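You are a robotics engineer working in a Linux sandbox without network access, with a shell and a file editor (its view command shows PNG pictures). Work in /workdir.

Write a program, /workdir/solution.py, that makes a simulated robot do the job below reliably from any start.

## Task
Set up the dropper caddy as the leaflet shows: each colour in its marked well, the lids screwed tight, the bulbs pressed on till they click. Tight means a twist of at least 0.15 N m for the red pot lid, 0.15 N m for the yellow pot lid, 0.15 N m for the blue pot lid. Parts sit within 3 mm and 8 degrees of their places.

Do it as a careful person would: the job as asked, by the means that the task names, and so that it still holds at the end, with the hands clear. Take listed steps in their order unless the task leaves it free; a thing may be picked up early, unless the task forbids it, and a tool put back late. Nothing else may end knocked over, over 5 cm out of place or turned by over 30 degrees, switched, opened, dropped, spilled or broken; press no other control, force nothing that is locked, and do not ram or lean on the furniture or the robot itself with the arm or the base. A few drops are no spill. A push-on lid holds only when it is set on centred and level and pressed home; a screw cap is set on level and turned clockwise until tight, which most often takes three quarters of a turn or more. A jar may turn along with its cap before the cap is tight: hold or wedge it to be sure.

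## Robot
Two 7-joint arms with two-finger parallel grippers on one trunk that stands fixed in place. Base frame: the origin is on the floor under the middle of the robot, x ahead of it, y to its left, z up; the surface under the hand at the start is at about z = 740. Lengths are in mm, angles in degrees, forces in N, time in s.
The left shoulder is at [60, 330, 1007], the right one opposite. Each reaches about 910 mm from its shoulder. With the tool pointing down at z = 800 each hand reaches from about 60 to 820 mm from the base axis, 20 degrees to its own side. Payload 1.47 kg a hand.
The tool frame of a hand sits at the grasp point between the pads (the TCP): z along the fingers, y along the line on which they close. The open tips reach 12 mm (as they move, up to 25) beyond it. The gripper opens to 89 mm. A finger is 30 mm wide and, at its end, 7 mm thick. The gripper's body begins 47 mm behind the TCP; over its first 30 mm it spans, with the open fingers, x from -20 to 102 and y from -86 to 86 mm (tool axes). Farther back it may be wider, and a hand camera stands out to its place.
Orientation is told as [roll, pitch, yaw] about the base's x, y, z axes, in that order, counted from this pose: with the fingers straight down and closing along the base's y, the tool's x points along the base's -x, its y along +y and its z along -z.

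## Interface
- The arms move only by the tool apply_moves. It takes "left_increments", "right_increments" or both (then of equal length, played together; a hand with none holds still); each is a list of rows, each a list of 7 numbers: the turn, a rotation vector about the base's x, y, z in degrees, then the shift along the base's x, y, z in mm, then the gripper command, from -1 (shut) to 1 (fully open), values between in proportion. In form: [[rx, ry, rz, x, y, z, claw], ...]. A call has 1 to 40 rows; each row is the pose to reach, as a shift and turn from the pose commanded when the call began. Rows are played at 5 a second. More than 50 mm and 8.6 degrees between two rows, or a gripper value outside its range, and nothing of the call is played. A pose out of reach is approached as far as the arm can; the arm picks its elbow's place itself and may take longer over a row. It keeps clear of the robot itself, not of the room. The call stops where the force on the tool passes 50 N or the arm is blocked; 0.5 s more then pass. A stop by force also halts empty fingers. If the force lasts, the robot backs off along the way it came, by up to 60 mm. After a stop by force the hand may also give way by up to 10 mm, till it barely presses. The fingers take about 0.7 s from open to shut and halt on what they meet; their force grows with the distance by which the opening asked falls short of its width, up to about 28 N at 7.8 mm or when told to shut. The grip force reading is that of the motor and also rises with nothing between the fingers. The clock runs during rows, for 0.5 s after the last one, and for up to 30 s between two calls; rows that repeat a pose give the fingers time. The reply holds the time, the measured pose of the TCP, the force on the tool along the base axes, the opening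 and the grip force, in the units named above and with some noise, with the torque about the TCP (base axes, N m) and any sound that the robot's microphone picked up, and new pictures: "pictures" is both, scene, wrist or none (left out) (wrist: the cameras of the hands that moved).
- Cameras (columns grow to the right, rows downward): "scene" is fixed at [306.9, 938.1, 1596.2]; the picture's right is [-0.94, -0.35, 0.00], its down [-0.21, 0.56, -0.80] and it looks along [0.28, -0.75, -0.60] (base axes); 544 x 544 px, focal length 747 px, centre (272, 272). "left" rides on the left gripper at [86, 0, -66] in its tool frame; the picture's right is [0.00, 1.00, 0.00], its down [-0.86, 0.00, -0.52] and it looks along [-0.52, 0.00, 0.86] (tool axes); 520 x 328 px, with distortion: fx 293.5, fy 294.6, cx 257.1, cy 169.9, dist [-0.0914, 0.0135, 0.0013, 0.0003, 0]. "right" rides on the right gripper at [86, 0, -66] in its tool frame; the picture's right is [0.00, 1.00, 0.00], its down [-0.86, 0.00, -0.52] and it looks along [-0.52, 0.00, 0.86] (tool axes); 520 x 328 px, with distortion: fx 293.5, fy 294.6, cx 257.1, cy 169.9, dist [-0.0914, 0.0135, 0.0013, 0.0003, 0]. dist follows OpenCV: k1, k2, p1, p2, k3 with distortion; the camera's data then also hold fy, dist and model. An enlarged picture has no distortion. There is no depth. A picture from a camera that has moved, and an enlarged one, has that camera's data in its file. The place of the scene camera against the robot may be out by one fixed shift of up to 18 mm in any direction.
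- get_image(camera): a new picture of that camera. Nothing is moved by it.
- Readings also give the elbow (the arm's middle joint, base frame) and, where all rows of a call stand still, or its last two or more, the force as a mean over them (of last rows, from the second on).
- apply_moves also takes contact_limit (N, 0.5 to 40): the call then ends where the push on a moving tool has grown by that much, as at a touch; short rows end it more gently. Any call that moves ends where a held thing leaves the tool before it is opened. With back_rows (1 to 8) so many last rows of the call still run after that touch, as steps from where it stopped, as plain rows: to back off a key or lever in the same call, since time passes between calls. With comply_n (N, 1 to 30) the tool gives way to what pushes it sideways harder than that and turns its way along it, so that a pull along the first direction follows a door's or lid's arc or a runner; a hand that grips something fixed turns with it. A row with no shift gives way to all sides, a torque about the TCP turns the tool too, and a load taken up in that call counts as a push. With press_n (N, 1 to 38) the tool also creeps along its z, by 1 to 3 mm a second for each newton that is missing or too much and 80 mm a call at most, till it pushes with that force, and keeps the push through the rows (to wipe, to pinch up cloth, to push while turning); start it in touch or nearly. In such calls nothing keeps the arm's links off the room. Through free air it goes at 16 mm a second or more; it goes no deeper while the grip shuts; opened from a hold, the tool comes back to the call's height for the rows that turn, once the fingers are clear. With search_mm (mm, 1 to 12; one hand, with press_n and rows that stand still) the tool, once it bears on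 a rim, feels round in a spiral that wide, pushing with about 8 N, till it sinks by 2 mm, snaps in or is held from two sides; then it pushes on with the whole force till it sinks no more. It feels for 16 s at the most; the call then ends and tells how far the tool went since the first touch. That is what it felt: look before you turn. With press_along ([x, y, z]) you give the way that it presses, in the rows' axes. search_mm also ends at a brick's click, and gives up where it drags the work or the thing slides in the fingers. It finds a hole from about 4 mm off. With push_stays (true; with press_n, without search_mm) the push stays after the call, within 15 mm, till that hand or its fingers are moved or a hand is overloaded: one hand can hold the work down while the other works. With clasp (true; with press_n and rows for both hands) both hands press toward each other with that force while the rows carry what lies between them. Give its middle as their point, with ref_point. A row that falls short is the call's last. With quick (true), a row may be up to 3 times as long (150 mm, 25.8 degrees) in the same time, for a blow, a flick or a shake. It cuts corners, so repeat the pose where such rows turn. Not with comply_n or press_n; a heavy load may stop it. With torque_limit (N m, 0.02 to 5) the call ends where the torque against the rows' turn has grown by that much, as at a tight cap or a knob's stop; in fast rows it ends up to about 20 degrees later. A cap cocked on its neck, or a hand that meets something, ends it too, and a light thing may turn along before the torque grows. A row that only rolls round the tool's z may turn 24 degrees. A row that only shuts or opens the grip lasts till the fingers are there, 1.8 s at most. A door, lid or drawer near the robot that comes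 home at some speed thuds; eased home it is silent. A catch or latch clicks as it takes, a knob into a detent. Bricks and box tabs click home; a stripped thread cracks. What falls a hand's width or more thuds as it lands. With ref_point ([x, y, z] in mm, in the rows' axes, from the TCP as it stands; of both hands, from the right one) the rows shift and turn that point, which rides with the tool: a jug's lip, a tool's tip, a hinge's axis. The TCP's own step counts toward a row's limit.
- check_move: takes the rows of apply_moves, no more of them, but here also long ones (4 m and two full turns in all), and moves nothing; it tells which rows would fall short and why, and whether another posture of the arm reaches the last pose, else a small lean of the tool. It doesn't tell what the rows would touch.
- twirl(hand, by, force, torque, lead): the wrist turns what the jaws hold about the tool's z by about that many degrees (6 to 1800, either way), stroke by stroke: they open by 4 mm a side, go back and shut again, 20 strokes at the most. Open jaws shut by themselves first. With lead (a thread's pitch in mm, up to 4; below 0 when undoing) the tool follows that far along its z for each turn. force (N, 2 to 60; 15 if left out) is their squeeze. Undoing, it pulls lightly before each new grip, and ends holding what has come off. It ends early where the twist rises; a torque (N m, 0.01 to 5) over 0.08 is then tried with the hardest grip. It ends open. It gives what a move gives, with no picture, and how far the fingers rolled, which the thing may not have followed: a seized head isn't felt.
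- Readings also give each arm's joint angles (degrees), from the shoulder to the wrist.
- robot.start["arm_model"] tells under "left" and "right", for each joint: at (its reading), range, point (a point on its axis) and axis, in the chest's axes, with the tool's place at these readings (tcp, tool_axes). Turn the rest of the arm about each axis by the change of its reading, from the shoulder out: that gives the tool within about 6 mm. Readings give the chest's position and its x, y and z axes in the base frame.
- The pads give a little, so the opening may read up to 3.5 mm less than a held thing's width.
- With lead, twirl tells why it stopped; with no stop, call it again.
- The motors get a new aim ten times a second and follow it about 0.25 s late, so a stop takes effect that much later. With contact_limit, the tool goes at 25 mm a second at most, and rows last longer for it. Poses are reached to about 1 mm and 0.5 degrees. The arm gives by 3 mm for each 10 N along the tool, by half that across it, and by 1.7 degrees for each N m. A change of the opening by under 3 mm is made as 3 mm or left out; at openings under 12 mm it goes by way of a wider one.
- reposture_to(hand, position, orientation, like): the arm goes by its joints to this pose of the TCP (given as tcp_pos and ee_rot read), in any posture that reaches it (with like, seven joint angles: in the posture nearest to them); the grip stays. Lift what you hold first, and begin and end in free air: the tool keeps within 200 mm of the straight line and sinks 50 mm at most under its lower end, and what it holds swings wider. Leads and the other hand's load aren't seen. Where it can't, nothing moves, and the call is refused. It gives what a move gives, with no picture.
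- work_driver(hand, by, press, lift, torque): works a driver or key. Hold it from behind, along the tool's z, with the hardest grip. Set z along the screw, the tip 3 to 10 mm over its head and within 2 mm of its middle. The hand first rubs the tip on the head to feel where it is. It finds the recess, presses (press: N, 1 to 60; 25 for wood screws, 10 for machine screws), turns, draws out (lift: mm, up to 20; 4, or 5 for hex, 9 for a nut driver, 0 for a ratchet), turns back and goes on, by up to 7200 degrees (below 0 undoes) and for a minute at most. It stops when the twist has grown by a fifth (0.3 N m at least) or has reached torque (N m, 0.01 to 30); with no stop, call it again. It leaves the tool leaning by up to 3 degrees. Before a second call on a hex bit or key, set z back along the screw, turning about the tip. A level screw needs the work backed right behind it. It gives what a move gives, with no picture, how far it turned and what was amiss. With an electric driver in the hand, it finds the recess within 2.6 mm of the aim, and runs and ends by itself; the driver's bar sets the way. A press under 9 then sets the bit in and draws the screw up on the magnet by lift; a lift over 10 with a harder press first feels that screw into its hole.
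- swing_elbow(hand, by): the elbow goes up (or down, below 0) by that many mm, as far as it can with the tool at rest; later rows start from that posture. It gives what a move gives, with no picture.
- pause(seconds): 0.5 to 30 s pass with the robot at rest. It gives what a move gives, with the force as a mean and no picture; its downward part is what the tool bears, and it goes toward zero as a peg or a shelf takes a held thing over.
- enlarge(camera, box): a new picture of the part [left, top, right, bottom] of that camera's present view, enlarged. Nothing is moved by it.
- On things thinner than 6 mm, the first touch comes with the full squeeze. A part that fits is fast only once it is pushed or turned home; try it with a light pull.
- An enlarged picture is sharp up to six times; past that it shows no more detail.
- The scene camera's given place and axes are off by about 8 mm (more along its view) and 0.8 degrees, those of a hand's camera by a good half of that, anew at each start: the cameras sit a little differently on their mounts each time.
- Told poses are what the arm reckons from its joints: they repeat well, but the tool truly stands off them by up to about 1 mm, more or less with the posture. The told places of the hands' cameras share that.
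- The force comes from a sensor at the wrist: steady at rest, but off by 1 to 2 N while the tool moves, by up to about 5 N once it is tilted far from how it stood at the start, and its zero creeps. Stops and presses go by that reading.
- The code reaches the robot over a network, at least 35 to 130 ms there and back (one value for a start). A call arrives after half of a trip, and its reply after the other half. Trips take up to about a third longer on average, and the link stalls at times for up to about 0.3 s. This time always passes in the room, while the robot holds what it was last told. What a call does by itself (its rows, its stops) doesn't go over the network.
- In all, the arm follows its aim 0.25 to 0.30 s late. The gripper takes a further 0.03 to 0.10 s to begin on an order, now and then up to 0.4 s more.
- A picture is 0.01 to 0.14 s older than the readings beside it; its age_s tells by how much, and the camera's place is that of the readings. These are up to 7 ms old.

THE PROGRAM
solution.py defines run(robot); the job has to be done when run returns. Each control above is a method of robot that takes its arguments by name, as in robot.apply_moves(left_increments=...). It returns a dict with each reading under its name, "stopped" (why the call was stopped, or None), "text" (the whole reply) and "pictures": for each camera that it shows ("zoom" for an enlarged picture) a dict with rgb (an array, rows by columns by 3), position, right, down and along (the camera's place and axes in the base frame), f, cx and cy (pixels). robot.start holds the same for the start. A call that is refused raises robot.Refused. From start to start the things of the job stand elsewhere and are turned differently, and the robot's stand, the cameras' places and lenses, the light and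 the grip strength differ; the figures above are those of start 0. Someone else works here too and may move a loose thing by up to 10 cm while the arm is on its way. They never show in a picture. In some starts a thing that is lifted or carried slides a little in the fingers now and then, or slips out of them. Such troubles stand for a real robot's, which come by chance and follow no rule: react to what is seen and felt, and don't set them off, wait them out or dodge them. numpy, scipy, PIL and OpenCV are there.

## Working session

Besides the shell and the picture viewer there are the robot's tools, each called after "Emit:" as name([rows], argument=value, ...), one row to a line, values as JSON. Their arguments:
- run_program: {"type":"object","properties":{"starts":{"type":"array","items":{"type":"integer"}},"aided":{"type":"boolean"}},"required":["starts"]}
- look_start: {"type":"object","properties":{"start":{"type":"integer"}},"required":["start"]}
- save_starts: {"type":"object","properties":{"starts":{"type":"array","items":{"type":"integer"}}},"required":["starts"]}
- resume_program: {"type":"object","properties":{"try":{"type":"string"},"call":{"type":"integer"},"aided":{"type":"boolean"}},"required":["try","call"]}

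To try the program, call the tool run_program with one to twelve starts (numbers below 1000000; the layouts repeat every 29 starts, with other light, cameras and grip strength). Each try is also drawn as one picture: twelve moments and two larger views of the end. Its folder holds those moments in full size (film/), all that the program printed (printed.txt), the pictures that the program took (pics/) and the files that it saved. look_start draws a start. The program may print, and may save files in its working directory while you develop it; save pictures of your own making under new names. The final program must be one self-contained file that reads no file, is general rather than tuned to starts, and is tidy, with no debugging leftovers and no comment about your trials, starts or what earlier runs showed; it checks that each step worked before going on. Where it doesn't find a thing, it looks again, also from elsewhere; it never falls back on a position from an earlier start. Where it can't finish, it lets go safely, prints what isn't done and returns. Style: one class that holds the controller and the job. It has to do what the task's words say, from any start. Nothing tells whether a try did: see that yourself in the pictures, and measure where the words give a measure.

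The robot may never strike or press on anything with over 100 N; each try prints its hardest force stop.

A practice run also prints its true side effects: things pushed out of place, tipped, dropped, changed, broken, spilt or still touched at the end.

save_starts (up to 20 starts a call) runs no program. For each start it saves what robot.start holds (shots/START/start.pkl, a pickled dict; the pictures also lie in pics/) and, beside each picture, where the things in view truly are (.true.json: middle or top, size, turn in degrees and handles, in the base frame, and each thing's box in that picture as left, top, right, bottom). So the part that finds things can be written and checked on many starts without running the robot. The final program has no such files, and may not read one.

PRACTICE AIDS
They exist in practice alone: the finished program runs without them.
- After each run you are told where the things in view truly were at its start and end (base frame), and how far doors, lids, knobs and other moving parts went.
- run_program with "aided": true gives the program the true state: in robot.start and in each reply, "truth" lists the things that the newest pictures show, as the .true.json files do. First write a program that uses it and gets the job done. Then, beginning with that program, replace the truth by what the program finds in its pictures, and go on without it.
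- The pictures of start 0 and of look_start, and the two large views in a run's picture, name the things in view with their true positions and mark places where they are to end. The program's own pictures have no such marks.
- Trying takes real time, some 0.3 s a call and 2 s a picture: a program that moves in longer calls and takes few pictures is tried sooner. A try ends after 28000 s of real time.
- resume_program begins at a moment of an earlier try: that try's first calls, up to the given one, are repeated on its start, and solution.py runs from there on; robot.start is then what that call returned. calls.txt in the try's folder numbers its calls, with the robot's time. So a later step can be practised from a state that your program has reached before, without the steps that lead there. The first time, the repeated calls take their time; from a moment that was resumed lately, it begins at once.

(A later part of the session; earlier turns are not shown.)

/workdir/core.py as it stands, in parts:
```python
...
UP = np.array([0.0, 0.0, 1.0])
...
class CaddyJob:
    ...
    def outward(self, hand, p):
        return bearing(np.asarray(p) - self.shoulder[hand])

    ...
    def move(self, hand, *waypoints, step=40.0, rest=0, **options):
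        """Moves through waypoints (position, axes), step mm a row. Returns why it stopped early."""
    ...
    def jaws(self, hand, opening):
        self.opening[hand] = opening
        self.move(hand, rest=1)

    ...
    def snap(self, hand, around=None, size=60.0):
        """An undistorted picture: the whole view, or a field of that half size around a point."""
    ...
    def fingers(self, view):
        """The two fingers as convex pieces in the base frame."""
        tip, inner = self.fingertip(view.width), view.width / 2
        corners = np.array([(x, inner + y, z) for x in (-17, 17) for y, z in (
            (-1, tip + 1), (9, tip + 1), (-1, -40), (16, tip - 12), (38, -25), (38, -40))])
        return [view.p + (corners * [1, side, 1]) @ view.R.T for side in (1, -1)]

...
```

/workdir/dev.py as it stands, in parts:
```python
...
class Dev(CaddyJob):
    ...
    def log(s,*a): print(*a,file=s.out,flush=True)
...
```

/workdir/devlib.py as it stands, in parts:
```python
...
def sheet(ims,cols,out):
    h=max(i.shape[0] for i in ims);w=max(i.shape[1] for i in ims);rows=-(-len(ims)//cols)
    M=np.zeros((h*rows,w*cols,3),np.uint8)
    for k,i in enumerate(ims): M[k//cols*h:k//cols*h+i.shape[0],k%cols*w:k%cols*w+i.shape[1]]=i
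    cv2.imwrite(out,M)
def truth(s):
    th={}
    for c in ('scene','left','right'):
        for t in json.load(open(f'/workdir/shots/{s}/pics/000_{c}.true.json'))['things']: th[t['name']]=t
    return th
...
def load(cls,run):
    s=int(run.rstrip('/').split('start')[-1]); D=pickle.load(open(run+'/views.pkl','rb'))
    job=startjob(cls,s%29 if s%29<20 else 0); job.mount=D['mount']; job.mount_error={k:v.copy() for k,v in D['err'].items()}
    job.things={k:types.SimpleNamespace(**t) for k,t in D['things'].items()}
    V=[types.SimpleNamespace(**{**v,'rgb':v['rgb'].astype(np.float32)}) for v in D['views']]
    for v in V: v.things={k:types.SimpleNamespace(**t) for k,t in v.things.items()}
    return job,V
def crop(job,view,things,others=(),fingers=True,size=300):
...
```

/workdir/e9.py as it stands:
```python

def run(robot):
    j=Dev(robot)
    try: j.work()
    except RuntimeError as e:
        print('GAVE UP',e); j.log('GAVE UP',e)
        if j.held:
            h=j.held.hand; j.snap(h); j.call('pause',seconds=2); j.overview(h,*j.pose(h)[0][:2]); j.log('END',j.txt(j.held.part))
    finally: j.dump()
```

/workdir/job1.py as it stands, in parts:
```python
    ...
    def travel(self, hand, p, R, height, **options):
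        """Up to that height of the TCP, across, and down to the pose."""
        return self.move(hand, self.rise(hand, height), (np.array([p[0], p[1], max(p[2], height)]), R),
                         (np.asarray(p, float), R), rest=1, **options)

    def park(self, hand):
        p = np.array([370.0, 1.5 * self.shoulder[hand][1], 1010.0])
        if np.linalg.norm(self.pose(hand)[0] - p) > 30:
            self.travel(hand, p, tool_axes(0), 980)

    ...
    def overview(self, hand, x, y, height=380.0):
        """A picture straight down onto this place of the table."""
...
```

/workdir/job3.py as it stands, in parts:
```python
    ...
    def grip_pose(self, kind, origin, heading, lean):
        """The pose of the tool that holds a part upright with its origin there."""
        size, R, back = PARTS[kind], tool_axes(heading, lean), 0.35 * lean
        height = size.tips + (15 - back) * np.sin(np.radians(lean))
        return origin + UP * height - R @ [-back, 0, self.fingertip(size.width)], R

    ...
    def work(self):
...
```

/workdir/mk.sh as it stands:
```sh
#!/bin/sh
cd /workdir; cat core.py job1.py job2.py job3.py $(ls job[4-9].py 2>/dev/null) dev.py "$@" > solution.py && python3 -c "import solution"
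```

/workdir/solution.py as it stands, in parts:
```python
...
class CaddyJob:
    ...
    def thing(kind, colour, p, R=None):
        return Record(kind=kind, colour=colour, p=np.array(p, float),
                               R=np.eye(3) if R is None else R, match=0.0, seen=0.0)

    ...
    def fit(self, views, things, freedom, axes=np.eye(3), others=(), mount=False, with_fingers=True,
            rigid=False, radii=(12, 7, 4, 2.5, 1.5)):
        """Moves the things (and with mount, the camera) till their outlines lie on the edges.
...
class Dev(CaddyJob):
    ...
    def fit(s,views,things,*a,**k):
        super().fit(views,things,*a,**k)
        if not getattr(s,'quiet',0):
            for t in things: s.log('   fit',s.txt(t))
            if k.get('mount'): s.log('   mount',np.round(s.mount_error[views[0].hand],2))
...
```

```bash
cd /workdir && for s in 1 2 3 4; do echo "== $s"; grep -E "^(INSERT|DONE|GAVE|END)|left the tool|thud" runs/014_start$s/trace.txt | cut -c1-175 | sed 's/match.*true/true/' | tail -8; done
```

```text
== 1
INSERT ('stem', 'blue') True blue stem [543.9, -6.0, 828.7] yaw 33.9 tilt 0.4 true [543.0, -6.0] z[763.0, 856.0] yaw -65.0 tilt 0
DONE ('stem', 'blue') True 0.24679293772230895
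INSERT ('bulb', 'red') True red bulb [378.3, 38.7, 843.7] yaw 49.2 tilt 0.1 true [378.0, 38.0] z[844.0, 893.0] yaw -66.0 tilt 0
DONE ('bulb', 'red') True 2.3095985452300574
INSERT ('bulb', 'yellow') True yellow bulb [460.1, 17.1, 843.8] yaw 40.9 tilt 0.1 true [459.0, 17.0] z[844.0, 893.0] yaw -76.0 tilt 0
DONE ('bulb', 'yellow') True 2.1903191638034056
INSERT ('bulb', 'blue') True blue bulb [543.8, -5.5, 843.8] yaw 33.6 tilt 0.1 true [543.0, -6.0] z[844.0, 893.0] yaw -74.0 tilt 1
DONE ('bulb', 'blue') True 2.177069740759318
== 2
INSERT ('pot', 'red') False red pot [624.7, 39.2, 756.5] yaw -5.8 tilt 0.6 true [625.0, 38.0] z[752.0, 820.0] yaw -96.0 tilt 1
GAVE UP lost
END red pot [608.0, 45.4, 966.0] yaw -0.3 tilt 28.1 true [594.0, 45.0] z[952.0, 1033.0] yaw -90.0 tilt 28
== 3
DONE ('stem', 'blue') True 0.25858088430979176
INSERT ('bulb', 'red') True red bulb [578.2, 122.3, 843.4] yaw 41.4 tilt 0.2 true [579.0, 123.0] z[844.0, 893.0] yaw -78.0 tilt 0
DONE ('bulb', 'red') True 1.4246281649302954
#260 apply r t=470.9 p=[503.1, -70.4, 790.0] r=[-0.3, 0.2, -150.0] F=[-0.4, -0.2, 0.2] T=[0.03, -0.04, -0.01] w=28.3 g=7.7 j7=5.2  stopped in row 1 (right hand): the held thin
INSERT ('bulb', 'yellow') True yellow bulb [498.7, 93.9, 844.3] yaw 43.9 tilt 0.3 true [499.0, 94.0] z[843.0, 893.0] yaw -76.0 tilt 0
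DONE ('bulb', 'yellow') True 1.8519254839533448
INSERT ('bulb', 'blue') True blue bulb [419.1, 63.5, 843.6] yaw 47.5 tilt 0.2 true [420.0, 64.0] z[844.0, 893.0] yaw -61.0 tilt 0
DONE ('bulb', 'blue') True 1.357373241822138
== 4
INSERT ('stem', 'blue') True blue stem [419.7, 6.5, 828.7] yaw 43.1 tilt 0.1 true [419.0, 6.0] z[763.0, 856.0] yaw -53.0 tilt 1
DONE ('stem', 'blue') True 0.3421552747989557
INSERT ('bulb', 'red') True red bulb [572.2, -69.2, 844.0] yaw 26.9 tilt 0.3 true [572.0, -69.0] z[844.0, 893.0] yaw -64.0 tilt 0
DONE ('bulb', 'red') True 2.0579124721655995
INSERT ('bulb', 'yellow') True yellow bulb [494.6, -31.6, 842.5] yaw 34.5 tilt 0.1 true [495.0, -32.0] z[844.0, 893.0] yaw -60.0 tilt 0
DONE ('bulb', 'yellow') True 1.8470054934353841
INSERT ('bulb', 'blue') True blue bulb [420.8, 7.3, 843.2] yaw 43.2 tilt 0.2 true [420.0, 7.0] z[843.0, 893.0] yaw -41.0 tilt 0
DONE ('bulb', 'blue') True 1.7081837363875
```

```bash
cd /workdir
f() { sed -E 's/ T=\[[^]]*\]//; s/ j7=[-0-9.]+//; s/apply //; s/ seen [0-9.]+//' | cut -c1-${1:-190}; }
echo == 2; sed -n '/^CHECKPOINT pot/,$p' runs/014_start2/trace.txt | grep -v snap | f 210 | sed -n '6,30p'; echo == 3; grep -A4 -B3 "^#260" runs/014_start3/trace.txt | f 260; echo == 1; sed -n '/^#2[0-9] /,/^CHECKPOINT pot/p' runs/014_start1/trace.txt | grep -v snap | grep -vE "fit .* (pot|lid|stem|bulb)" | f 150 | head -50
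```

```text
== 2
#29 l t=64.9 p=[552.2, 345.3, 797.8] r=[0.0, 0.1, 169.1] F=[0.34, -0.05, 0.01] w=44.1 g=27.9  
   fit red pot [552.1, 345.5, 746.1] yaw -10.0 tilt 1.5 match 0.69 true [553.0, 344.0] z[745.0, 813.0] yaw -101.0 tilt 0
#31 l t=69.2 p=[625.2, 27.1, 860.5] r=[-0.2, 0.0, 174.6] F=[0.27, -0.16, -0.22] w=44.1 g=27.9  
   fit  caddy [540.7, 45.2, 772.0] yaw 174.6 tilt 0.0 match 0.99 true [541.0, 45.0] z[740.0, 772.0] yaw 174.0 tilt 0
   fit red pot [624.9, 27.5, 803.8] yaw -5.5 tilt 1.4 match 0.81 true [625.0, 26.0] z[803.0, 872.0] yaw -95.0 tilt 0
   hold [-0.1 -0.1  5.1] -0.2 0.81 0.69 red pot [624.9, 27.3, 807.7] yaw -5.4 tilt 0.2 match 0.96 true [625.0, 26.0] z[803.0, 872.0] yaw -95.0 tilt 0
#34 l t=71.8 p=[624.4, 27.3, 828.7] r=[-0.2, 0.0, 174.5] F=[0.1, 0.1, -0.2] w=44.1 g=27.2 {'contact_limit': 4} 
   fit  caddy [540.5, 45.3, 772.0] yaw 174.6 tilt 0.0 match 0.99 true [541.0, 45.0] z[740.0, 772.0] yaw 174.0 tilt 0
   fit red pot [625.3, 27.7, 771.6] yaw -5.2 tilt 1.7 match 0.54 true [625.0, 27.0] z[772.0, 840.0] yaw -96.0 tilt 0
   hold [ 1.1 -0.1  5.4] -2.8 0.54 0.69 red pot [624.1, 27.5, 775.9] yaw -5.5 tilt 0.2 match 0.96 true [625.0, 27.0] z[772.0, 840.0] yaw -96.0 tilt 0
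#36 l t=73.9 p=[624.5, 27.4, 809.4] r=[0.4, 0.3, 174.6] F=[0.0, 0.2, 0.1] w=44.1 g=27.6 {'contact_limit': 4} stopped in row 7 (left hand): TOUCH; 's line, as far along as the tool got
#37 l t=75.7 p=[624.8, 27.0, 809.2] r=[0.2, 0.2, 174.5] F=[-2.11, 0.97, 5.18] w=44.1 g=27.6 {'press_along': [0, 0, -1], 'press_n': 6} 
#38 l t=88.3 p=[625.2, 39.7, 809.3] r=[0.6, -0.1, 174.2] F=[-0.02, -0.77, 7.64] w=44.1 g=28.4 {'press_along': [0, 0, -1], 'press_n': 10, 'search_mm': 5} the left tool went since the first touch: [0.5, 12.6, 0.0
INSERT ('pot', 'red') False red pot [624.7, 39.2, 756.5] yaw -5.8 tilt 0.6 match 0.96 true [625.0, 38.0] z[752.0, 820.0] yaw -96.0 tilt 1
GAVE UP lost
#40 pause r t=90.9 p=[369.7, -494.7, 1010.3] r=[0.0, -0.3, -180.0] F=[-0.1, -0.3, -0.16] w=88.9 g=0.1 {'seconds': 2} 
#41 l t=93.9 p=[583.3, 45.0, 1012.7] r=[-0.6, 28.2, 179.7] F=[0.33, -0.1, -0.38] w=44.1 g=27.6  
END red pot [608.0, 45.4, 966.0] yaw -0.3 tilt 28.1 match 0.96 true [594.0, 45.0] z[952.0, 1033.0] yaw -90.0 tilt 28
== 3
#258 r t=470.1 p=[503.3, -70.5, 788.4] r=[-0.3, 0.2, -150.0] F=[-0.04, -0.36, 0.4] w=26.4 g=2.5  
#259 snap right view 89
   fit yellow bulb [508.1, -68.2, 752.1] yaw 30.2 tilt 10.4 match 0.81 true [504.0, -70.0] z[745.0, 794.0] yaw -89.0 tilt 0
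#260 r t=470.9 p=[503.1, -70.4, 790.0] r=[-0.3, 0.2, -150.0] F=[-0.4, -0.2, 0.2] w=28.3 g=7.7  stopped in row 1 (right hand): the held thing left the tool; the commanded pose is now the measured one
#261 r t=471.9 p=[503.2, -70.8, 789.9] r=[-0.3, 0.2, -150.0] F=[0.08, -0.47, 0.23] w=21.6 g=23.3  
#262 r t=475.4 p=[497.7, 91.9, 935.2] r=[-0.4, 0.2, -136.1] F=[0.02, -0.12, 0.26] w=21.6 g=23.9  
#263 snap right view 90
   fit  caddy [493.5, 102.5, 772.0] yaw -159.7 tilt 0.0 match 0.99 true [494.0, 103.0] z[740.0, 772.0] yaw -160.0 tilt 0
== 1
   fit  caddy [588.6, 35.0, 772.0] yaw -18.1 tilt 0.0 match 0.91 true [589.0, 36.0] z[740.0, 772.0] yaw -18.0 tilt 0
   mount [ 0.27 -1.04 -0.04 -0.12 -0.47  0.05]
#21 l t=52.0 p=[551.1, 57.9, 840.2] r=[0.2, -0.2, 71.9] F=[0.4, 0.1, 0.0] w=68.0 g=0.1  
   fit  caddy [588.4, 35.7, 772.0] yaw -18.0 tilt 0.0 match 0.95 true [589.0, 36.0] z[740.0, 772.0] yaw -18.0 tilt 0
#23 l t=55.3 p=[551.1, 58.9, 784.9] r=[-0.2, 0.2, 71.9] F=[0.3, -0.2, -0.2] w=68.0 g=0.0 {'contact_limit': 5} 
   fit  caddy [588.3, 35.7, 772.0] yaw -18.2 tilt 0.0 match 0.93 true [589.0, 36.0] z[740.0, 772.0] yaw -18.0 tilt 0
#25 l t=56.9 p=[551.2, 58.4, 785.2] r=[-0.3, 0.1, 71.8] F=[-0.71, -0.15, 0.57] w=39.5 g=27.8  
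#26 l t=58.2 p=[530.8, 38.6, 785.3] r=[-0.2, 0.2, 72.4] F=[0.4, 1.9, 2.7] w=39.5 g=27.8  
#27 l t=59.6 p=[531.1, 38.1, 785.2] r=[0.0, -0.2, 72.0] F=[0.32, 0.14, 0.0] w=67.5 g=0.0  
#28 l t=61.0 p=[531.4, 37.6, 845.9] r=[-0.1, -0.2, 72.0] F=[0.0, -0.2, -0.1] w=67.5 g=0.0  
   fit  caddy [568.3, 16.4, 772.0] yaw -17.7 tilt 0.0 match 0.92 true [569.0, 16.0] z[740.0, 772.0] yaw -18.0 tilt 0
#30 l t=63.0 p=[531.5, 38.7, 840.0] r=[0.4, 0.1, 72.5] F=[0.21, -0.14, -0.15] w=67.5 g=0.1  
   fit  caddy [568.4, 16.6, 772.0] yaw -17.7 tilt 0.0 match 0.92 true [569.0, 16.0] z[740.0, 772.0] yaw -18.0 tilt 0
#32 l t=66.3 p=[531.1, 38.6, 785.2] r=[-0.3, 0.2, 72.5] F=[0.2, -0.2, 0.2] w=67.5 g=0.1 {'contact_limit': 5} 
   fit  caddy [568.7, 16.6, 772.0] yaw -17.8 tilt 0.0 match 0.91 true [569.0, 16.0] z[740.0, 772.0] yaw -18.0 tilt 0
#34 l t=67.8 p=[531.1, 38.8, 785.3] r=[-0.3, 0.2, 72.1] F=[-0.13, 0.14, 0.53] w=39.5 g=27.9  
#35 l t=69.8 p=[481.4, 29.1, 785.2] r=[-0.3, -0.1, 72.4] F=[-1.0, 1.6, 0.4] w=39.5 g=28.2  
#36 l t=71.0 p=[481.4, 29.2, 785.2] r=[-0.3, -0.1, 72.4] F=[0.22, -0.02, 0.16] w=67.5 g=0.1  
#37 l t=72.3 p=[481.7, 29.1, 845.5] r=[-0.2, -0.2, 72.4] F=[0.2, -0.3, 0.2] w=67.5 g=0.0  
   fit  caddy [519.5, 7.0, 772.0] yaw -17.5 tilt 0.0 match 0.95 true [519.0, 7.0] z[740.0, 772.0] yaw -17.0 tilt 0
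#39 l t=74.4 p=[481.6, 29.0, 840.3] r=[0.2, 0.1, 72.4] F=[0.24, -0.11, 0.0] w=67.5 g=0.1  
   fit  caddy [519.2, 7.0, 772.0] yaw -17.5 tilt 0.0 match 0.96 true [519.0, 7.0] z[740.0, 772.0] yaw -17.0 tilt 0
#41 l t=77.8 p=[481.9, 29.2, 784.8] r=[-0.1, -0.2, 72.4] F=[0.3, 0.0, 0.1] w=67.5 g=0.1 {'contact_limit': 5} 
   fit  caddy [519.3, 7.1, 772.0] yaw -17.6 tilt 0.0 match 0.91 true [519.0, 7.0] z[740.0, 772.0] yaw -17.0 tilt 0
#43 l t=79.1 p=[481.5, 29.4, 784.7] r=[-0.1, -0.2, 72.4] F=[0.1, -0.02, 0.72] w=39.5 g=27.8  
#44 l t=80.5 p=[461.8, 19.4, 784.7] r=[0.1, -0.1, 72.9] F=[2.0, 0.2, 1.0] w=39.5 g=27.8  
#45 l t=81.8 p=[461.6, 19.4, 784.8] r=[0.1, 0.0, 72.3] F=[0.25, 0.04, 0.13] w=67.5 g=0.1  
#46 l t=83.2 p=[461.5, 19.4, 844.8] r=[0.1, 0.0, 72.4] F=[0.0, 0.0, 0.1] w=67.5 g=0.0  
   fit  caddy [499.4, -2.7, 772.0] yaw -17.1 tilt 0.0 match 0.94 true [500.0, -3.0] z[740.0, 772.0] yaw -17.0 tilt 0
#48 l t=85.2 p=[461.7, 19.0, 839.7] r=[0.1, 0.0, 72.8] F=[0.1, 0.07, -0.01] w=67.5 g=0.0  
   fit  caddy [499.5, -3.0, 772.0] yaw -17.2 tilt 0.0 match 0.92 true [500.0, -3.0] z[740.0, 772.0] yaw -17.0 tilt 0
#50 l t=88.4 p=[461.4, 19.1, 785.0] r=[-0.1, 0.3, 72.9] F=[0.2, -0.1, 0.1] w=67.5 g=0.1 {'contact_limit': 5} 
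   fit  caddy [499.4, -2.5, 772.0] yaw -17.2 tilt 0.0 match 0.90 true [500.0, -3.0] z[740.0, 772.0] yaw -17.0 tilt 0
#52 l t=90.0 p=[461.4, 19.2, 785.2] r=[-0.2, 0.3, 72.8] F=[-0.06, 0.2, 0.61] w=39.5 g=28.4  
#53 l t=91.3 p=[431.9, 20.0, 785.3] r=[0.0, -0.1, 73.3] F=[-0.8, 2.8, 8.6] w=39.5 g=27.9  
#54 l t=92.5 p=[431.8, 20.0, 785.3] r=[0.0, -0.1, 73.2] F=[0.36, 0.1, 0.25] w=67.5 g=0.1  
#55 l t=93.8 p=[432.1, 19.8, 845.5] r=[-0.1, -0.1, 73.2] F=[0.3, -0.1, -0.1] w=67.5 g=0.2  
   fit  caddy [469.9, -1.6, 772.0] yaw -16.7 tilt 0.0 match 0.91 true [470.0, -1.0] z[740.0, 772.0] yaw -17.0 tilt 0
CHECKPOINT pot call 56
```

```bash
cd /workdir && cat > hs.py <<'E'
import sys,re,numpy as np
for run in sys.argv[1:]:
    print('==',run); last=None; line=''
    for l in open(f'runs/{run}/trace.txt'):
        m=re.match(r'\s+hold \[(.*?)\] (\S+) (\S+) (\S+) (\w+) (\w+) \[(.*?)\].*true \[(.*?)\] z\[(.*?),.*tilt (\d+)',l)
        if not m: continue
        d=[float(x) for x in m[1].split()]; p=np.array(eval(m[7])); t=np.array(eval(m[8])); z=float(m[9])+(66 if m[6]=='stem' else 0)
        key=m[5][0]+m[6]
        if key!=last: 
            if line: print(line)
            line=f'{key:6} ref{m[4]}'
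        last=key
        line+=f' | dx{d[0]:5.1f} dz{d[2]:5.1f} p{float(m[2]):5.1f} m{m[3]} true({np.linalg.norm(t-p[:2]):.1f},{p[2]-z:.1f},{m[10]})'
    print(line)
E
python3 hs.py 014_start1 014_start3 014_start4; grep -h "DONE" runs/014_start[134]/trace.txt | awk '{printf "%s%s %s %.1f; ",$2,$3,$4,$5}'; echo; grep -h "total" runs/014_start[134]/trace.txt | awk '{printf "%s ",$2}'; echo; grep -h -B1 "heard" runs/014_start[134]/trace.txt | grep -E "heard" | sed -E 's/.*F=/F=/' | cut -c1-150
```

```text
== 014_start1
rpot   ref0.61 | dx -0.5 dz  1.6 p -0.3 m0.86 true(0.6,0.4,0) | dx -0.2 dz  2.3 p -0.9 m0.58 true(0.7,0.5,0)
ypot   ref0.77 | dx -0.1 dz -0.2 p  0.4 m0.89 true(0.6,-0.2,0) | dx  1.5 dz -0.8 p -2.9 m0.65 true(0.5,-0.3,0)
bpot   ref0.75 | dx  0.3 dz  0.0 p -0.5 m0.87 true(1.2,-0.4,0) | dx  0.4 dz  0.8 p -0.6 m0.75 true(1.1,0.3,0)
rlid   ref0.71 | dx  0.2 dz -0.3 p  0.2 m0.79 true(0.1,-0.3,0) | dx  7.0 dz -3.7 p  9.3 m0.91 true(0.8,-0.4,0)
ylid   ref0.75 | dx-13.5 dz 11.6 p 18.5 m0.85 true(0.3,0.6,0) | dx -6.7 dz  7.8 p 29.2 m0.89 true(0.9,-0.4,0)
blid   ref0.77 | dx  0.1 dz  0.1 p -0.4 m0.81 true(0.4,0.6,0) | dx  8.7 dz -5.1 p 10.1 m0.88 true(0.6,0.3,0)
rstem  ref0.55 | dx -0.8 dz  0.7 p  1.3 m0.56 true(1.4,-0.3,0) | dx -0.9 dz  0.8 p  0.1 m0.56 true(0.7,0.1,1)
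ystem  ref0.68 | dx -1.6 dz  1.4 p -0.2 m0.69 true(0.5,-0.1,0) | dx -1.7 dz  1.5 p  0.4 m0.75 true(0.6,0.2,0)
bstem  ref0.62 | dx  0.3 dz -0.6 p  2.1 m0.72 true(0.9,-0.3,0) | dx -1.9 dz  1.0 p  2.8 m0.61 true(0.5,0.0,0)
rbulb  ref0.78 | dx -2.2 dz  4.0 p -6.9 m0.83 true(0.4,0.0,0) | dx -8.5 dz  0.6 p  8.7 m0.75 true(0.9,-0.6,0)
ybulb  ref0.64 | dx  0.1 dz -0.1 p  1.2 m0.87 true(1.1,0.7,1) | dx -6.1 dz -2.8 p 16.4 m0.72 true(1.0,-0.3,0)
bbulb  ref0.78 | dx -1.1 dz  2.0 p -2.6 m0.84 true(0.9,-0.1,1) | dx -7.9 dz  0.7 p  8.2 m0.79 true(0.8,-0.1,1)
== 014_start3
rpot   ref0.66 | dx -0.2 dz  0.9 p -0.8 m0.87 true(1.3,-0.2,0) | dx  0.2 dz  2.2 p -0.9 m0.67 true(0.8,-0.1,0)
ypot   ref0.73 | dx -0.0 dz -0.6 p  0.0 m0.88 true(0.7,-0.2,0) | dx  1.4 dz -1.0 p -0.9 m0.68 true(0.1,0.7,0)
bpot   ref0.76 | dx  0.0 dz  0.4 p -1.1 m0.88 true(1.4,-0.1,0) | dx  0.1 dz  0.4 p -0.2 m0.72 true(1.0,0.0,0)
rlid   ref0.78 | dx  0.1 dz  0.1 p -0.3 m0.82 true(1.0,0.3,0) | dx  8.8 dz -5.1 p 10.8 m0.88 true(0.4,0.2,0)
ylid   ref0.78 | dx-13.8 dz 12.2 p 18.4 m0.78 true(0.5,0.0,0) | dx -5.2 dz  7.3 p 31.1 m0.99 true(0.4,-0.2,0)
blid   ref0.69 | dx-15.4 dz 13.3 p 20.0 m0.82 true(0.8,-0.2,0) | dx-15.6 dz 13.6 p 20.4 m0.76 true(0.8,0.1,0) | dx -6.6 dz  8.2 p 31.4 m0.85 true(1.3,-0.3,0)
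rstem  ref0.64 | dx -0.6 dz  0.6 p  0.1 m0.59 true(0.1,0.3,0) | dx -2.9 dz  3.4 p -2.2 m0.51 true(0.5,-0.1,0)
ystem  ref0.59 | dx -2.0 dz  1.7 p  0.9 m0.67 true(0.7,0.5,1) | dx -2.4 dz  2.1 p  1.0 m0.62 true(0.7,0.4,0)
bstem  ref0.54 | dx -1.0 dz  0.7 p  2.4 m0.54 true(0.2,0.2,0) | dx -1.7 dz  1.6 p  0.3 m0.58 true(0.5,0.0,0)
rbulb  ref0.74 | dx -3.5 dz  2.5 p -0.1 m0.81 true(1.0,-0.3,0) | dx -6.9 dz  0.5 p  6.6 m0.88 true(0.9,-0.4,0)
ybulb  ref0.81 | dx -1.7 dz  4.3 p -5.4 m0.93 true(0.8,0.8,0) | dx -7.4 dz  3.0 p  5.1 m0.71 true(0.7,0.8,0)
bbulb  ref0.79 | dx -2.3 dz  3.7 p -4.1 m0.83 true(1.4,-0.1,0) | dx -9.3 dz  1.7 p  8.3 m0.78 true(0.7,-0.2,0)
== 014_start4
rpot   ref0.58 | dx  0.3 dz  0.5 p -1.1 m0.88 true(0.3,0.4,0) | dx  0.7 dz  0.6 p -1.3 m0.79 true(1.1,0.7,0)
ypot   ref0.77 | dx  0.1 dz  0.0 p -0.3 m0.89 true(0.7,0.0,0) | dx  1.9 dz -1.9 p -2.4 m0.65 true(1.0,-0.3,0)
bpot   ref0.75 | dx  0.5 dz  0.1 p -1.5 m0.88 true(0.2,0.2,0) | dx  0.3 dz  0.8 p -2.0 m0.71 true(0.7,-0.1,0)
rlid   ref0.74 | dx-13.2 dz 10.9 p 19.6 m0.72 true(0.9,0.3,0) | dx -5.1 dz  6.4 p 26.9 m0.77 true(0.7,0.1,0)
ylid   ref0.81 | dx-12.7 dz 10.6 p 18.8 m0.83 true(0.5,0.7,0) | dx-12.1 dz 10.5 p 20.2 m0.87 true(0.8,0.4,0)
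blid   ref0.71 | dx-12.7 dz 10.7 p 18.6 m0.74 true(0.3,0.0,0) | dx -5.4 dz  6.7 p 27.4 m0.85 true(0.4,-0.4,0)
rstem  ref0.59 | dx -0.4 dz  0.4 p -0.2 m0.62 true(0.7,0.5,0) | dx -1.8 dz  2.1 p -2.6 m0.64 true(1.1,0.4,0)
ystem  ref0.73 | dx -1.5 dz  1.2 p -0.2 m0.65 true(1.4,0.3,0) | dx -2.2 dz  2.0 p -0.1 m0.69 true(0.8,0.3,0)
bstem  ref0.68 | dx -1.1 dz  1.1 p -0.2 m0.67 true(0.7,0.3,0) | dx -3.1 dz  2.6 p -0.4 m0.59 true(0.7,0.4,1)
rbulb  ref0.77 | dx  2.3 dz -2.3 p-11.5 m0.94 true(0.6,-0.2,0) | dx-10.1 dz  2.1 p  7.5 m0.72 true(0.9,-0.3,0)
ybulb  ref0.83 | dx -3.8 dz  5.9 p -6.7 m0.76 true(0.6,-0.6,0) | dx -6.8 dz  5.6 p -4.6 m0.72 true(0.3,-1.7,0)
bbulb  ref0.8 | dx  4.4 dz -5.0 p-12.7 m0.92 true(0.4,0.0,1) | dx -8.9 dz  0.1 p  8.7 m0.72 true(0.5,-0.7,0)
('pot','red') True 0.0; ('pot','yellow') True 0.6; ('pot','blue') True 0.0; ('lid','red') True 1.2; ('lid','yellow') True 0.5; ('lid','blue') True 0.9; ('stem','red') True 1.0; ('stem','yellow') True 0.5; ('stem','blue') True 0.2; ('bulb','red') True 2.3; ('bulb','yellow') True 2.2; ('bulb','blue') True 2.2; ('pot','red') True 0.6; ('pot','yellow') True 0.4; ('pot','blue') True 1.4; ('lid','red') True 1.8; ('lid','yellow') True 2.1; ('lid','blue') True 1.9; ('stem','red') True 0.6; ('stem','yellow') True 0.3; ('stem','blue') True 0.3; ('bulb','red') True 1.4; ('bulb','yellow') True 1.9; ('bulb','blue') True 1.4; ('pot','red') True 1.0; ('pot','yellow') True 0.5; ('pot','blue') True 1.3; ('lid','red') True 0.9; ('lid','yellow') True 1.0; ('lid','blue') True 0.6; ('stem','red') True 0.8; ('stem','yellow') True 1.1; ('stem','blue') True 0.3; ('bulb','red') True 2.1; ('bulb','yellow') True 1.8; ('bulb','blue') True 1.7; 
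120 270 360 460 526 120 270 360 460 525 120 270 360 460 526 121 270 360 460 526 120 270 360 460 527 120 271 360 460 523 120 270 360 460 527 120 270 360 460 570 600 641 120 270 359 460 526 
F=[-2.72, -2.83, 16.81] T=[-0.29, -0.03, -0.02] w=30.8 g=28.0 j7=2.4 {'press_n': 22, 'press_along': [0, 0, -1]} heard: snap
F=[-3.07, -2.53, 16.62] T=[-0.28, 0.31, -0.01] w=30.8 g=27.7 j7=3.6 {'press_n': 22, 'press_along': [0, 0, -1]} heard: snap
F=[-3.83, -2.07, 15.88] T=[-0.08, 0.3, -0.01] w=30.8 g=28.2 j7=3.9 {'press_n': 22, 'press_along': [0, 0, -1]} heard: snap
F=[-3.58, -3.47, 16.71] T=[-0.15, 0.24, 0.01] w=30.8 g=28.0 j7=6.5 {'press_n': 22, 'press_along': [0, 0, -1]} heard: snap
F=[-3.85, -3.96, 18.79] T=[-0.13, 0.19, 0.0] w=30.8 g=27.9 j7=6.4 {'press_n': 22, 'press_along': [0, 0, -1]} heard: snap
F=[-4.24, -4.11, 19.83] T=[-0.14, 0.2, 0.0] w=30.8 g=27.6 j7=5.9 {'press_n': 22, 'press_along': [0, 0, -1]} heard: snap
F=[-2.78, -2.57, 17.09] T=[-0.01, 0.22, 0.0] w=30.7 g=26.5 j7=21.5 {'press_n': 22, 'press_along': [0, 0, -1]} heard: snap
F=[-2.65, -3.31, 17.74] T=[-0.13, 0.25, 0.02] w=30.7 g=26.8 j7=20.2 {'press_n': 22, 'press_along': [0, 0, -1]} heard: snap
F=[-3.0, -3.82, 20.14] T=[-0.1, 0.12, 0.02] w=30.7 g=27.3 j7=17.4 {'press_n': 22, 'press_along': [0, 0, -1]} heard: snap
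```

```bash
cd /workdir && cat > t7.py <<'E'
import sys,re,numpy as np,devlib as D
from solution import *
ims=[]
for run in sys.argv[1:]:
    job,V=D.load(CaddyJob,'runs/'+run); seen=set(); line=''
    for l in open(f'runs/{run}/trace.txt'):
        m=re.match(r'#\d+ snap \w+ view (\d+)',l)
        if m: i=int(m[1])
        m=re.match(r'\s+hold \[(.*?)\] (\S+) (\S+) (\S+) (\w+) (\w+) ',l)
        if not m or (m[6],m[5]) in seen: continue
        key=(m[6],m[5]); seen.add(key); v=V[i]; job.things=v.things; part=v.things[key]
        out=[]
        for dz0 in (0,5,9):
            fl=np.diag([1,min(v.width/30.4,1) if key[0]=='bulb' else 1,1])
            t=job.thing(*key,part.p+[0,0,dz0],v.R@fl@v.R.T@part.R)
            others=[u for k,u in v.things.items() if k[1]==key[1] and k!=key and abs(u.p-part.p)[:2].max()<10]
            job.fit([v],[t],(.01,.01,10,.01,.01,.01),with_fingers=False,others=others,radii=(8,5,3,2,1.5))
            out.append(f'{t.p[2]-part.p[2]:.1f}')
            if dz0==0: mt=t.match; ims.append(D.crop(job,v,[t],others,False,210))
        line+=f"{key[1][0]}{key[0]} {'/'.join(out)} m{mt:.2f}; "
    print(line)
D.sheet(ims[:24],6,'v/a.png')
E
python3 t7.py 014_start1 014_start4 014_start3 014_start2
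```

```text
rpot -0.3/-0.3/-0.3 m0.85; ypot 0.4/0.4/0.4 m0.77; bpot -0.7/-0.7/-0.7 m0.76; rlid 0.2/0.2/0.2 m0.79; ylid 0.1/0.1/0.1 m0.86; blid -0.3/-0.3/-0.3 m0.81; rstem 0.1/0.1/0.1 m0.58; ystem -1.2/-1.2/-1.2 m0.67; bstem -0.2/-0.2/-0.2 m0.65; rbulb 0.3/0.3/0.3 m0.67; ybulb 0.1/0.1/0.2 m0.72; bbulb 0.1/0.1/0.1 m0.58; 
rpot -0.4/-0.4/-0.4 m0.81; ypot 0.9/0.9/0.9 m0.78; bpot -0.2/-0.2/-0.2 m0.79; rlid 0.3/0.3/0.3 m0.71; ylid 0.3/0.3/0.3 m0.84; blid 0.0/0.0/0.0 m0.73; rstem -0.1/-0.1/-0.1 m0.61; ystem 0.2/0.2/0.2 m0.63; bstem -0.3/-0.3/-0.3 m0.63; rbulb -0.4/-0.4/-0.4 m0.49; ybulb -0.2/-0.2/-0.2 m0.75; bbulb -0.2/-0.2/-0.2 m0.42; 
rpot -0.1/-0.1/-0.1 m0.56; ypot 1.3/1.3/1.3 m0.58; bpot -0.1/-0.1/-0.1 m0.60; rlid -0.3/-0.3/-0.3 m0.75; ylid -0.1/-0.1/-0.1 m0.78; blid -0.1/-0.1/-0.1 m0.71; rstem 0.2/0.2/0.2 m0.54; ystem -0.1/-0.1/-0.0 m0.63; bstem -0.1/-0.1/-0.1 m0.52; rbulb -0.2/-0.2/-0.2 m0.57; ybulb -1.5/-1.5/-1.5 m0.53; bbulb -0.4/-0.4/-0.4 m0.49; 
rpot -4.5/-4.5/-4.5 m0.78; 
```

View /workdir/v/a.png

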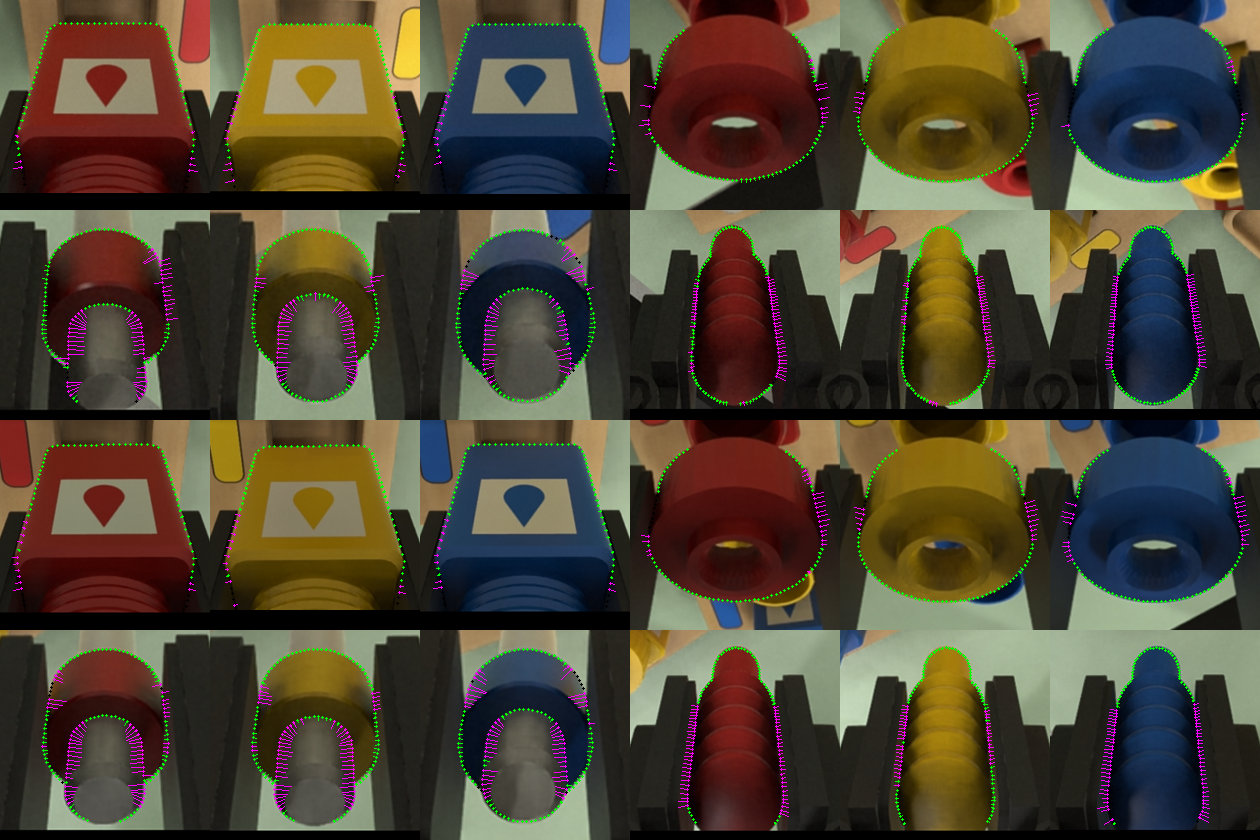

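```bash
cd /workdir && cat > e10.py <<'E'

def run(robot):
    j=Dev(robot); h='right'
    j.park('left'); j.overview(h,600,-130)
    for c,asks in (('red',(26,24,22)),('yellow',(20,17)),('blue',(0,))):
        T=j.truth[c+' dropper bulb']; o=np.array([*T['centre'][:2],745.])
        p,R=j.grip_pose('bulb',o,j.outward(h,o),0); j.opening[h]=52
        j.travel(h,p,R,900)
        for a in asks:
            j.move(h,(p,R),rest=1); j.jaws(h,a)
            for dz in (3,6,12): 
                j.move(h,(p+UP*dz,R),step=1.5,rest=2)
                if j.state['right_force'][2]<-1.5: break
            j.snap(h); j.log('   ',a,j.truth['dropper tray']['foot_top_z'],j.truth[c+' dropper bulb']['foot_top_z'])
            j.move(h,(p,R),step=1.5,rest=1); j.jaws(h,52)
E
./mk.sh e10.py
```

```text
(no output)
```

Emit:
run_program(starts=[13], aided=true)

```text
start 13: the program ran to its end; ended at 85 s after 52 calls; force stops 0; side effects: none; picture: runs/015_start13/film.png
truly, at the start (base frame, mm): dropper caddy base middle [586.0, 175.0, 756.0], turned -3.0 degrees; red dye pot middle [669.0, 432.0, 779.0], turned -88.0 degrees; red dropper stem middle [753.0, -178.0, 796.0], turned -85.0 degrees; yellow dye pot middle [759.0, 428.0, 779.0], turned -98.0 degrees; yellow dropper stem middle [748.0, -117.0, 796.0], turned -85.0 degrees; blue dye pot middle [579.0, 435.0, 779.0], turned -89.0 degrees; blue dropper stem middle [742.0, -55.0, 796.0], turned -85.0 degrees; red pot lid middle [755.0, 340.0, 756.0], turned -92.0 degrees; red dropper bulb middle [572.0, -133.0, 769.0], turned -85.0 degrees; yellow pot lid middle [575.0, 347.0, 756.0], turned -92.0 degrees; yellow dropper bulb middle [633.0, -82.0, 769.0], turned -85.0 degrees; blue pot lid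 middle [665.0, 344.0, 756.0], turned -92.0 degrees; blue dropper bulb middle [641.0, -172.0, 769.0], turned -85.0 degrees; blue dough bead middle [564.0, -396.0, 762.0], turned -129.0 degrees; counting frame base middle [633.0, -630.0, 758.0], turned -90.0 degrees; blue dough bead middle [643.0, -398.0, 762.0], turned 12.0 degrees
truly, at the end (base frame, mm): dropper caddy base middle [586.0, 175.0, 756.0], turned -3.0 degrees; red dye pot middle [669.0, 432.0, 779.0], turned -88.0 degrees; red dropper stem middle [753.0, -178.0, 796.0], turned -85.0 degrees; yellow dye pot middle [759.0, 428.0, 779.0], turned -98.0 degrees; yellow dropper stem middle [747.0, -116.0, 796.0], turned -85.0 degrees; blue dye pot middle [579.0, 435.0, 779.0], turned -89.0 degrees; blue dropper stem middle [742.0, -55.0, 796.0], turned -85.0 degrees; red pot lid middle [755.0, 340.0, 756.0], turned -92.0 degrees; red dropper bulb middle [573.0, -131.0, 769.0], turned -82.0 degrees; yellow pot lid middle [575.0, 347.0, 756.0], turned -92.0 degrees; yellow dropper bulb middle [633.0, -81.0, 769.0], turned -82.0 degrees; blue pot lid middle [665.0, 344.0, 756.0], turned -92.0 degrees; blue dropper bulb middle [641.0, -171.0, 769.0], turned -86.0 degrees; dropper tray middle [662.0, -124.0, 777.0], turned -85.0 degrees; green dough bead middle [642.0, -315.0, 762.0], turned -176.0 degrees; red dough bead middle [715.0, -311.0, 762.0], turned 90.0 degrees
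```

```bash
cd /workdir && grep -v snap runs/015_start13/trace.txt | sed -E 's/ T=\[[^]]*\]//; s/ r=\[[^]]*\]//; s/ j7=[-0-9.]+//; s/apply r t=[0-9.]+ p=\[[-0-9.]+, [-0-9.]+, //' | cut -c1-110 | grep -v "w=5[12]"
```

```text
#1 apply l t=5.8 p=[369.7, 495.4, 1010.2] F=[0.2, -0.5, 0.4] w=88.8 g=0.0  
#2 1021.0] F=[1.02, -0.54, -0.8] w=88.8 g=0.1  
#6 789.4] F=[-0.07, -0.04, 0.08] w=27.2 g=2.8  
#7 791.7] F=[-0.22, 0.07, -0.05] w=27.2 g=3.4  
#8 795.1] F=[-0.09, 0.01, -0.01] w=27.2 g=3.3  
#9 800.2] F=[-0.05, -0.02, -0.23] w=27.2 g=3.6  
    26 [740.0, 815.0] [756.0, 805.0]
#11 789.6] F=[-0.1, -0.1, 0.4] w=27.2 g=3.3  
#14 788.8] F=[-0.08, -0.18, -0.12] w=25.5 g=5.9  
#15 792.0] F=[0.01, -0.11, -0.25] w=25.5 g=6.2  
#16 794.5] F=[-0.06, -0.07, -0.2] w=25.5 g=5.8  
#17 800.6] F=[-0.19, -0.03, -0.16] w=25.5 g=5.7  
    24 [740.0, 815.0] [758.0, 807.0]
#19 788.9] F=[0.1, 0.0, 0.0] w=25.5 g=5.6  
#22 788.8] F=[-0.16, -0.14, 0.09] w=24.5 g=7.4  
#23 791.1] F=[0.03, -0.07, -0.11] w=24.5 g=8.5  
#24 794.6] F=[-0.12, -0.1, -0.23] w=24.5 g=7.7  
#25 800.8] F=[-0.22, -0.13, -0.11] w=24.5 g=7.8  
    22 [740.0, 815.0] [757.0, 806.0]
#27 789.1] F=[0.0, -0.2, -0.1] w=24.5 g=8.8  
#31 788.8] F=[-0.11, -0.12, -0.02] w=23.5 g=11.4  
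#32 791.5] F=[-0.21, -0.2, 0.01] w=23.5 g=11.4  
#33 794.9] F=[-0.18, -0.26, -0.13] w=23.5 g=11.7  
#34 801.1] F=[-0.09, -0.26, -0.17] w=23.5 g=11.9  
    20 [740.0, 815.0] [757.0, 807.0]
#36 788.8] F=[-0.2, -0.2, 0.0] w=23.5 g=11.5  
#39 788.7] F=[-0.14, -0.19, 0.21] w=22.8 g=15.7  
#40 792.1] F=[-0.08, -0.14, -0.02] w=22.8 g=15.7  
#41 794.3] F=[-0.16, -0.07, -0.05] w=22.8 g=15.8  
#42 800.4] F=[-0.34, -0.08, -0.07] w=22.8 g=15.5  
    17 [740.0, 815.0] [757.0, 806.0]
#44 788.9] F=[-0.1, -0.2, -0.1] w=22.8 g=16.2  
#48 788.8] F=[-0.05, -0.55, 0.19] w=20.8 g=28.0  
#49 790.2] F=[-0.27, -0.02, -3.16] w=20.8 g=27.9  
    0 [740.0, 816.0] [747.0, 797.0]
#51 790.5] F=[-1.5, -0.4, 1.6] w=20.8 g=27.7  
```

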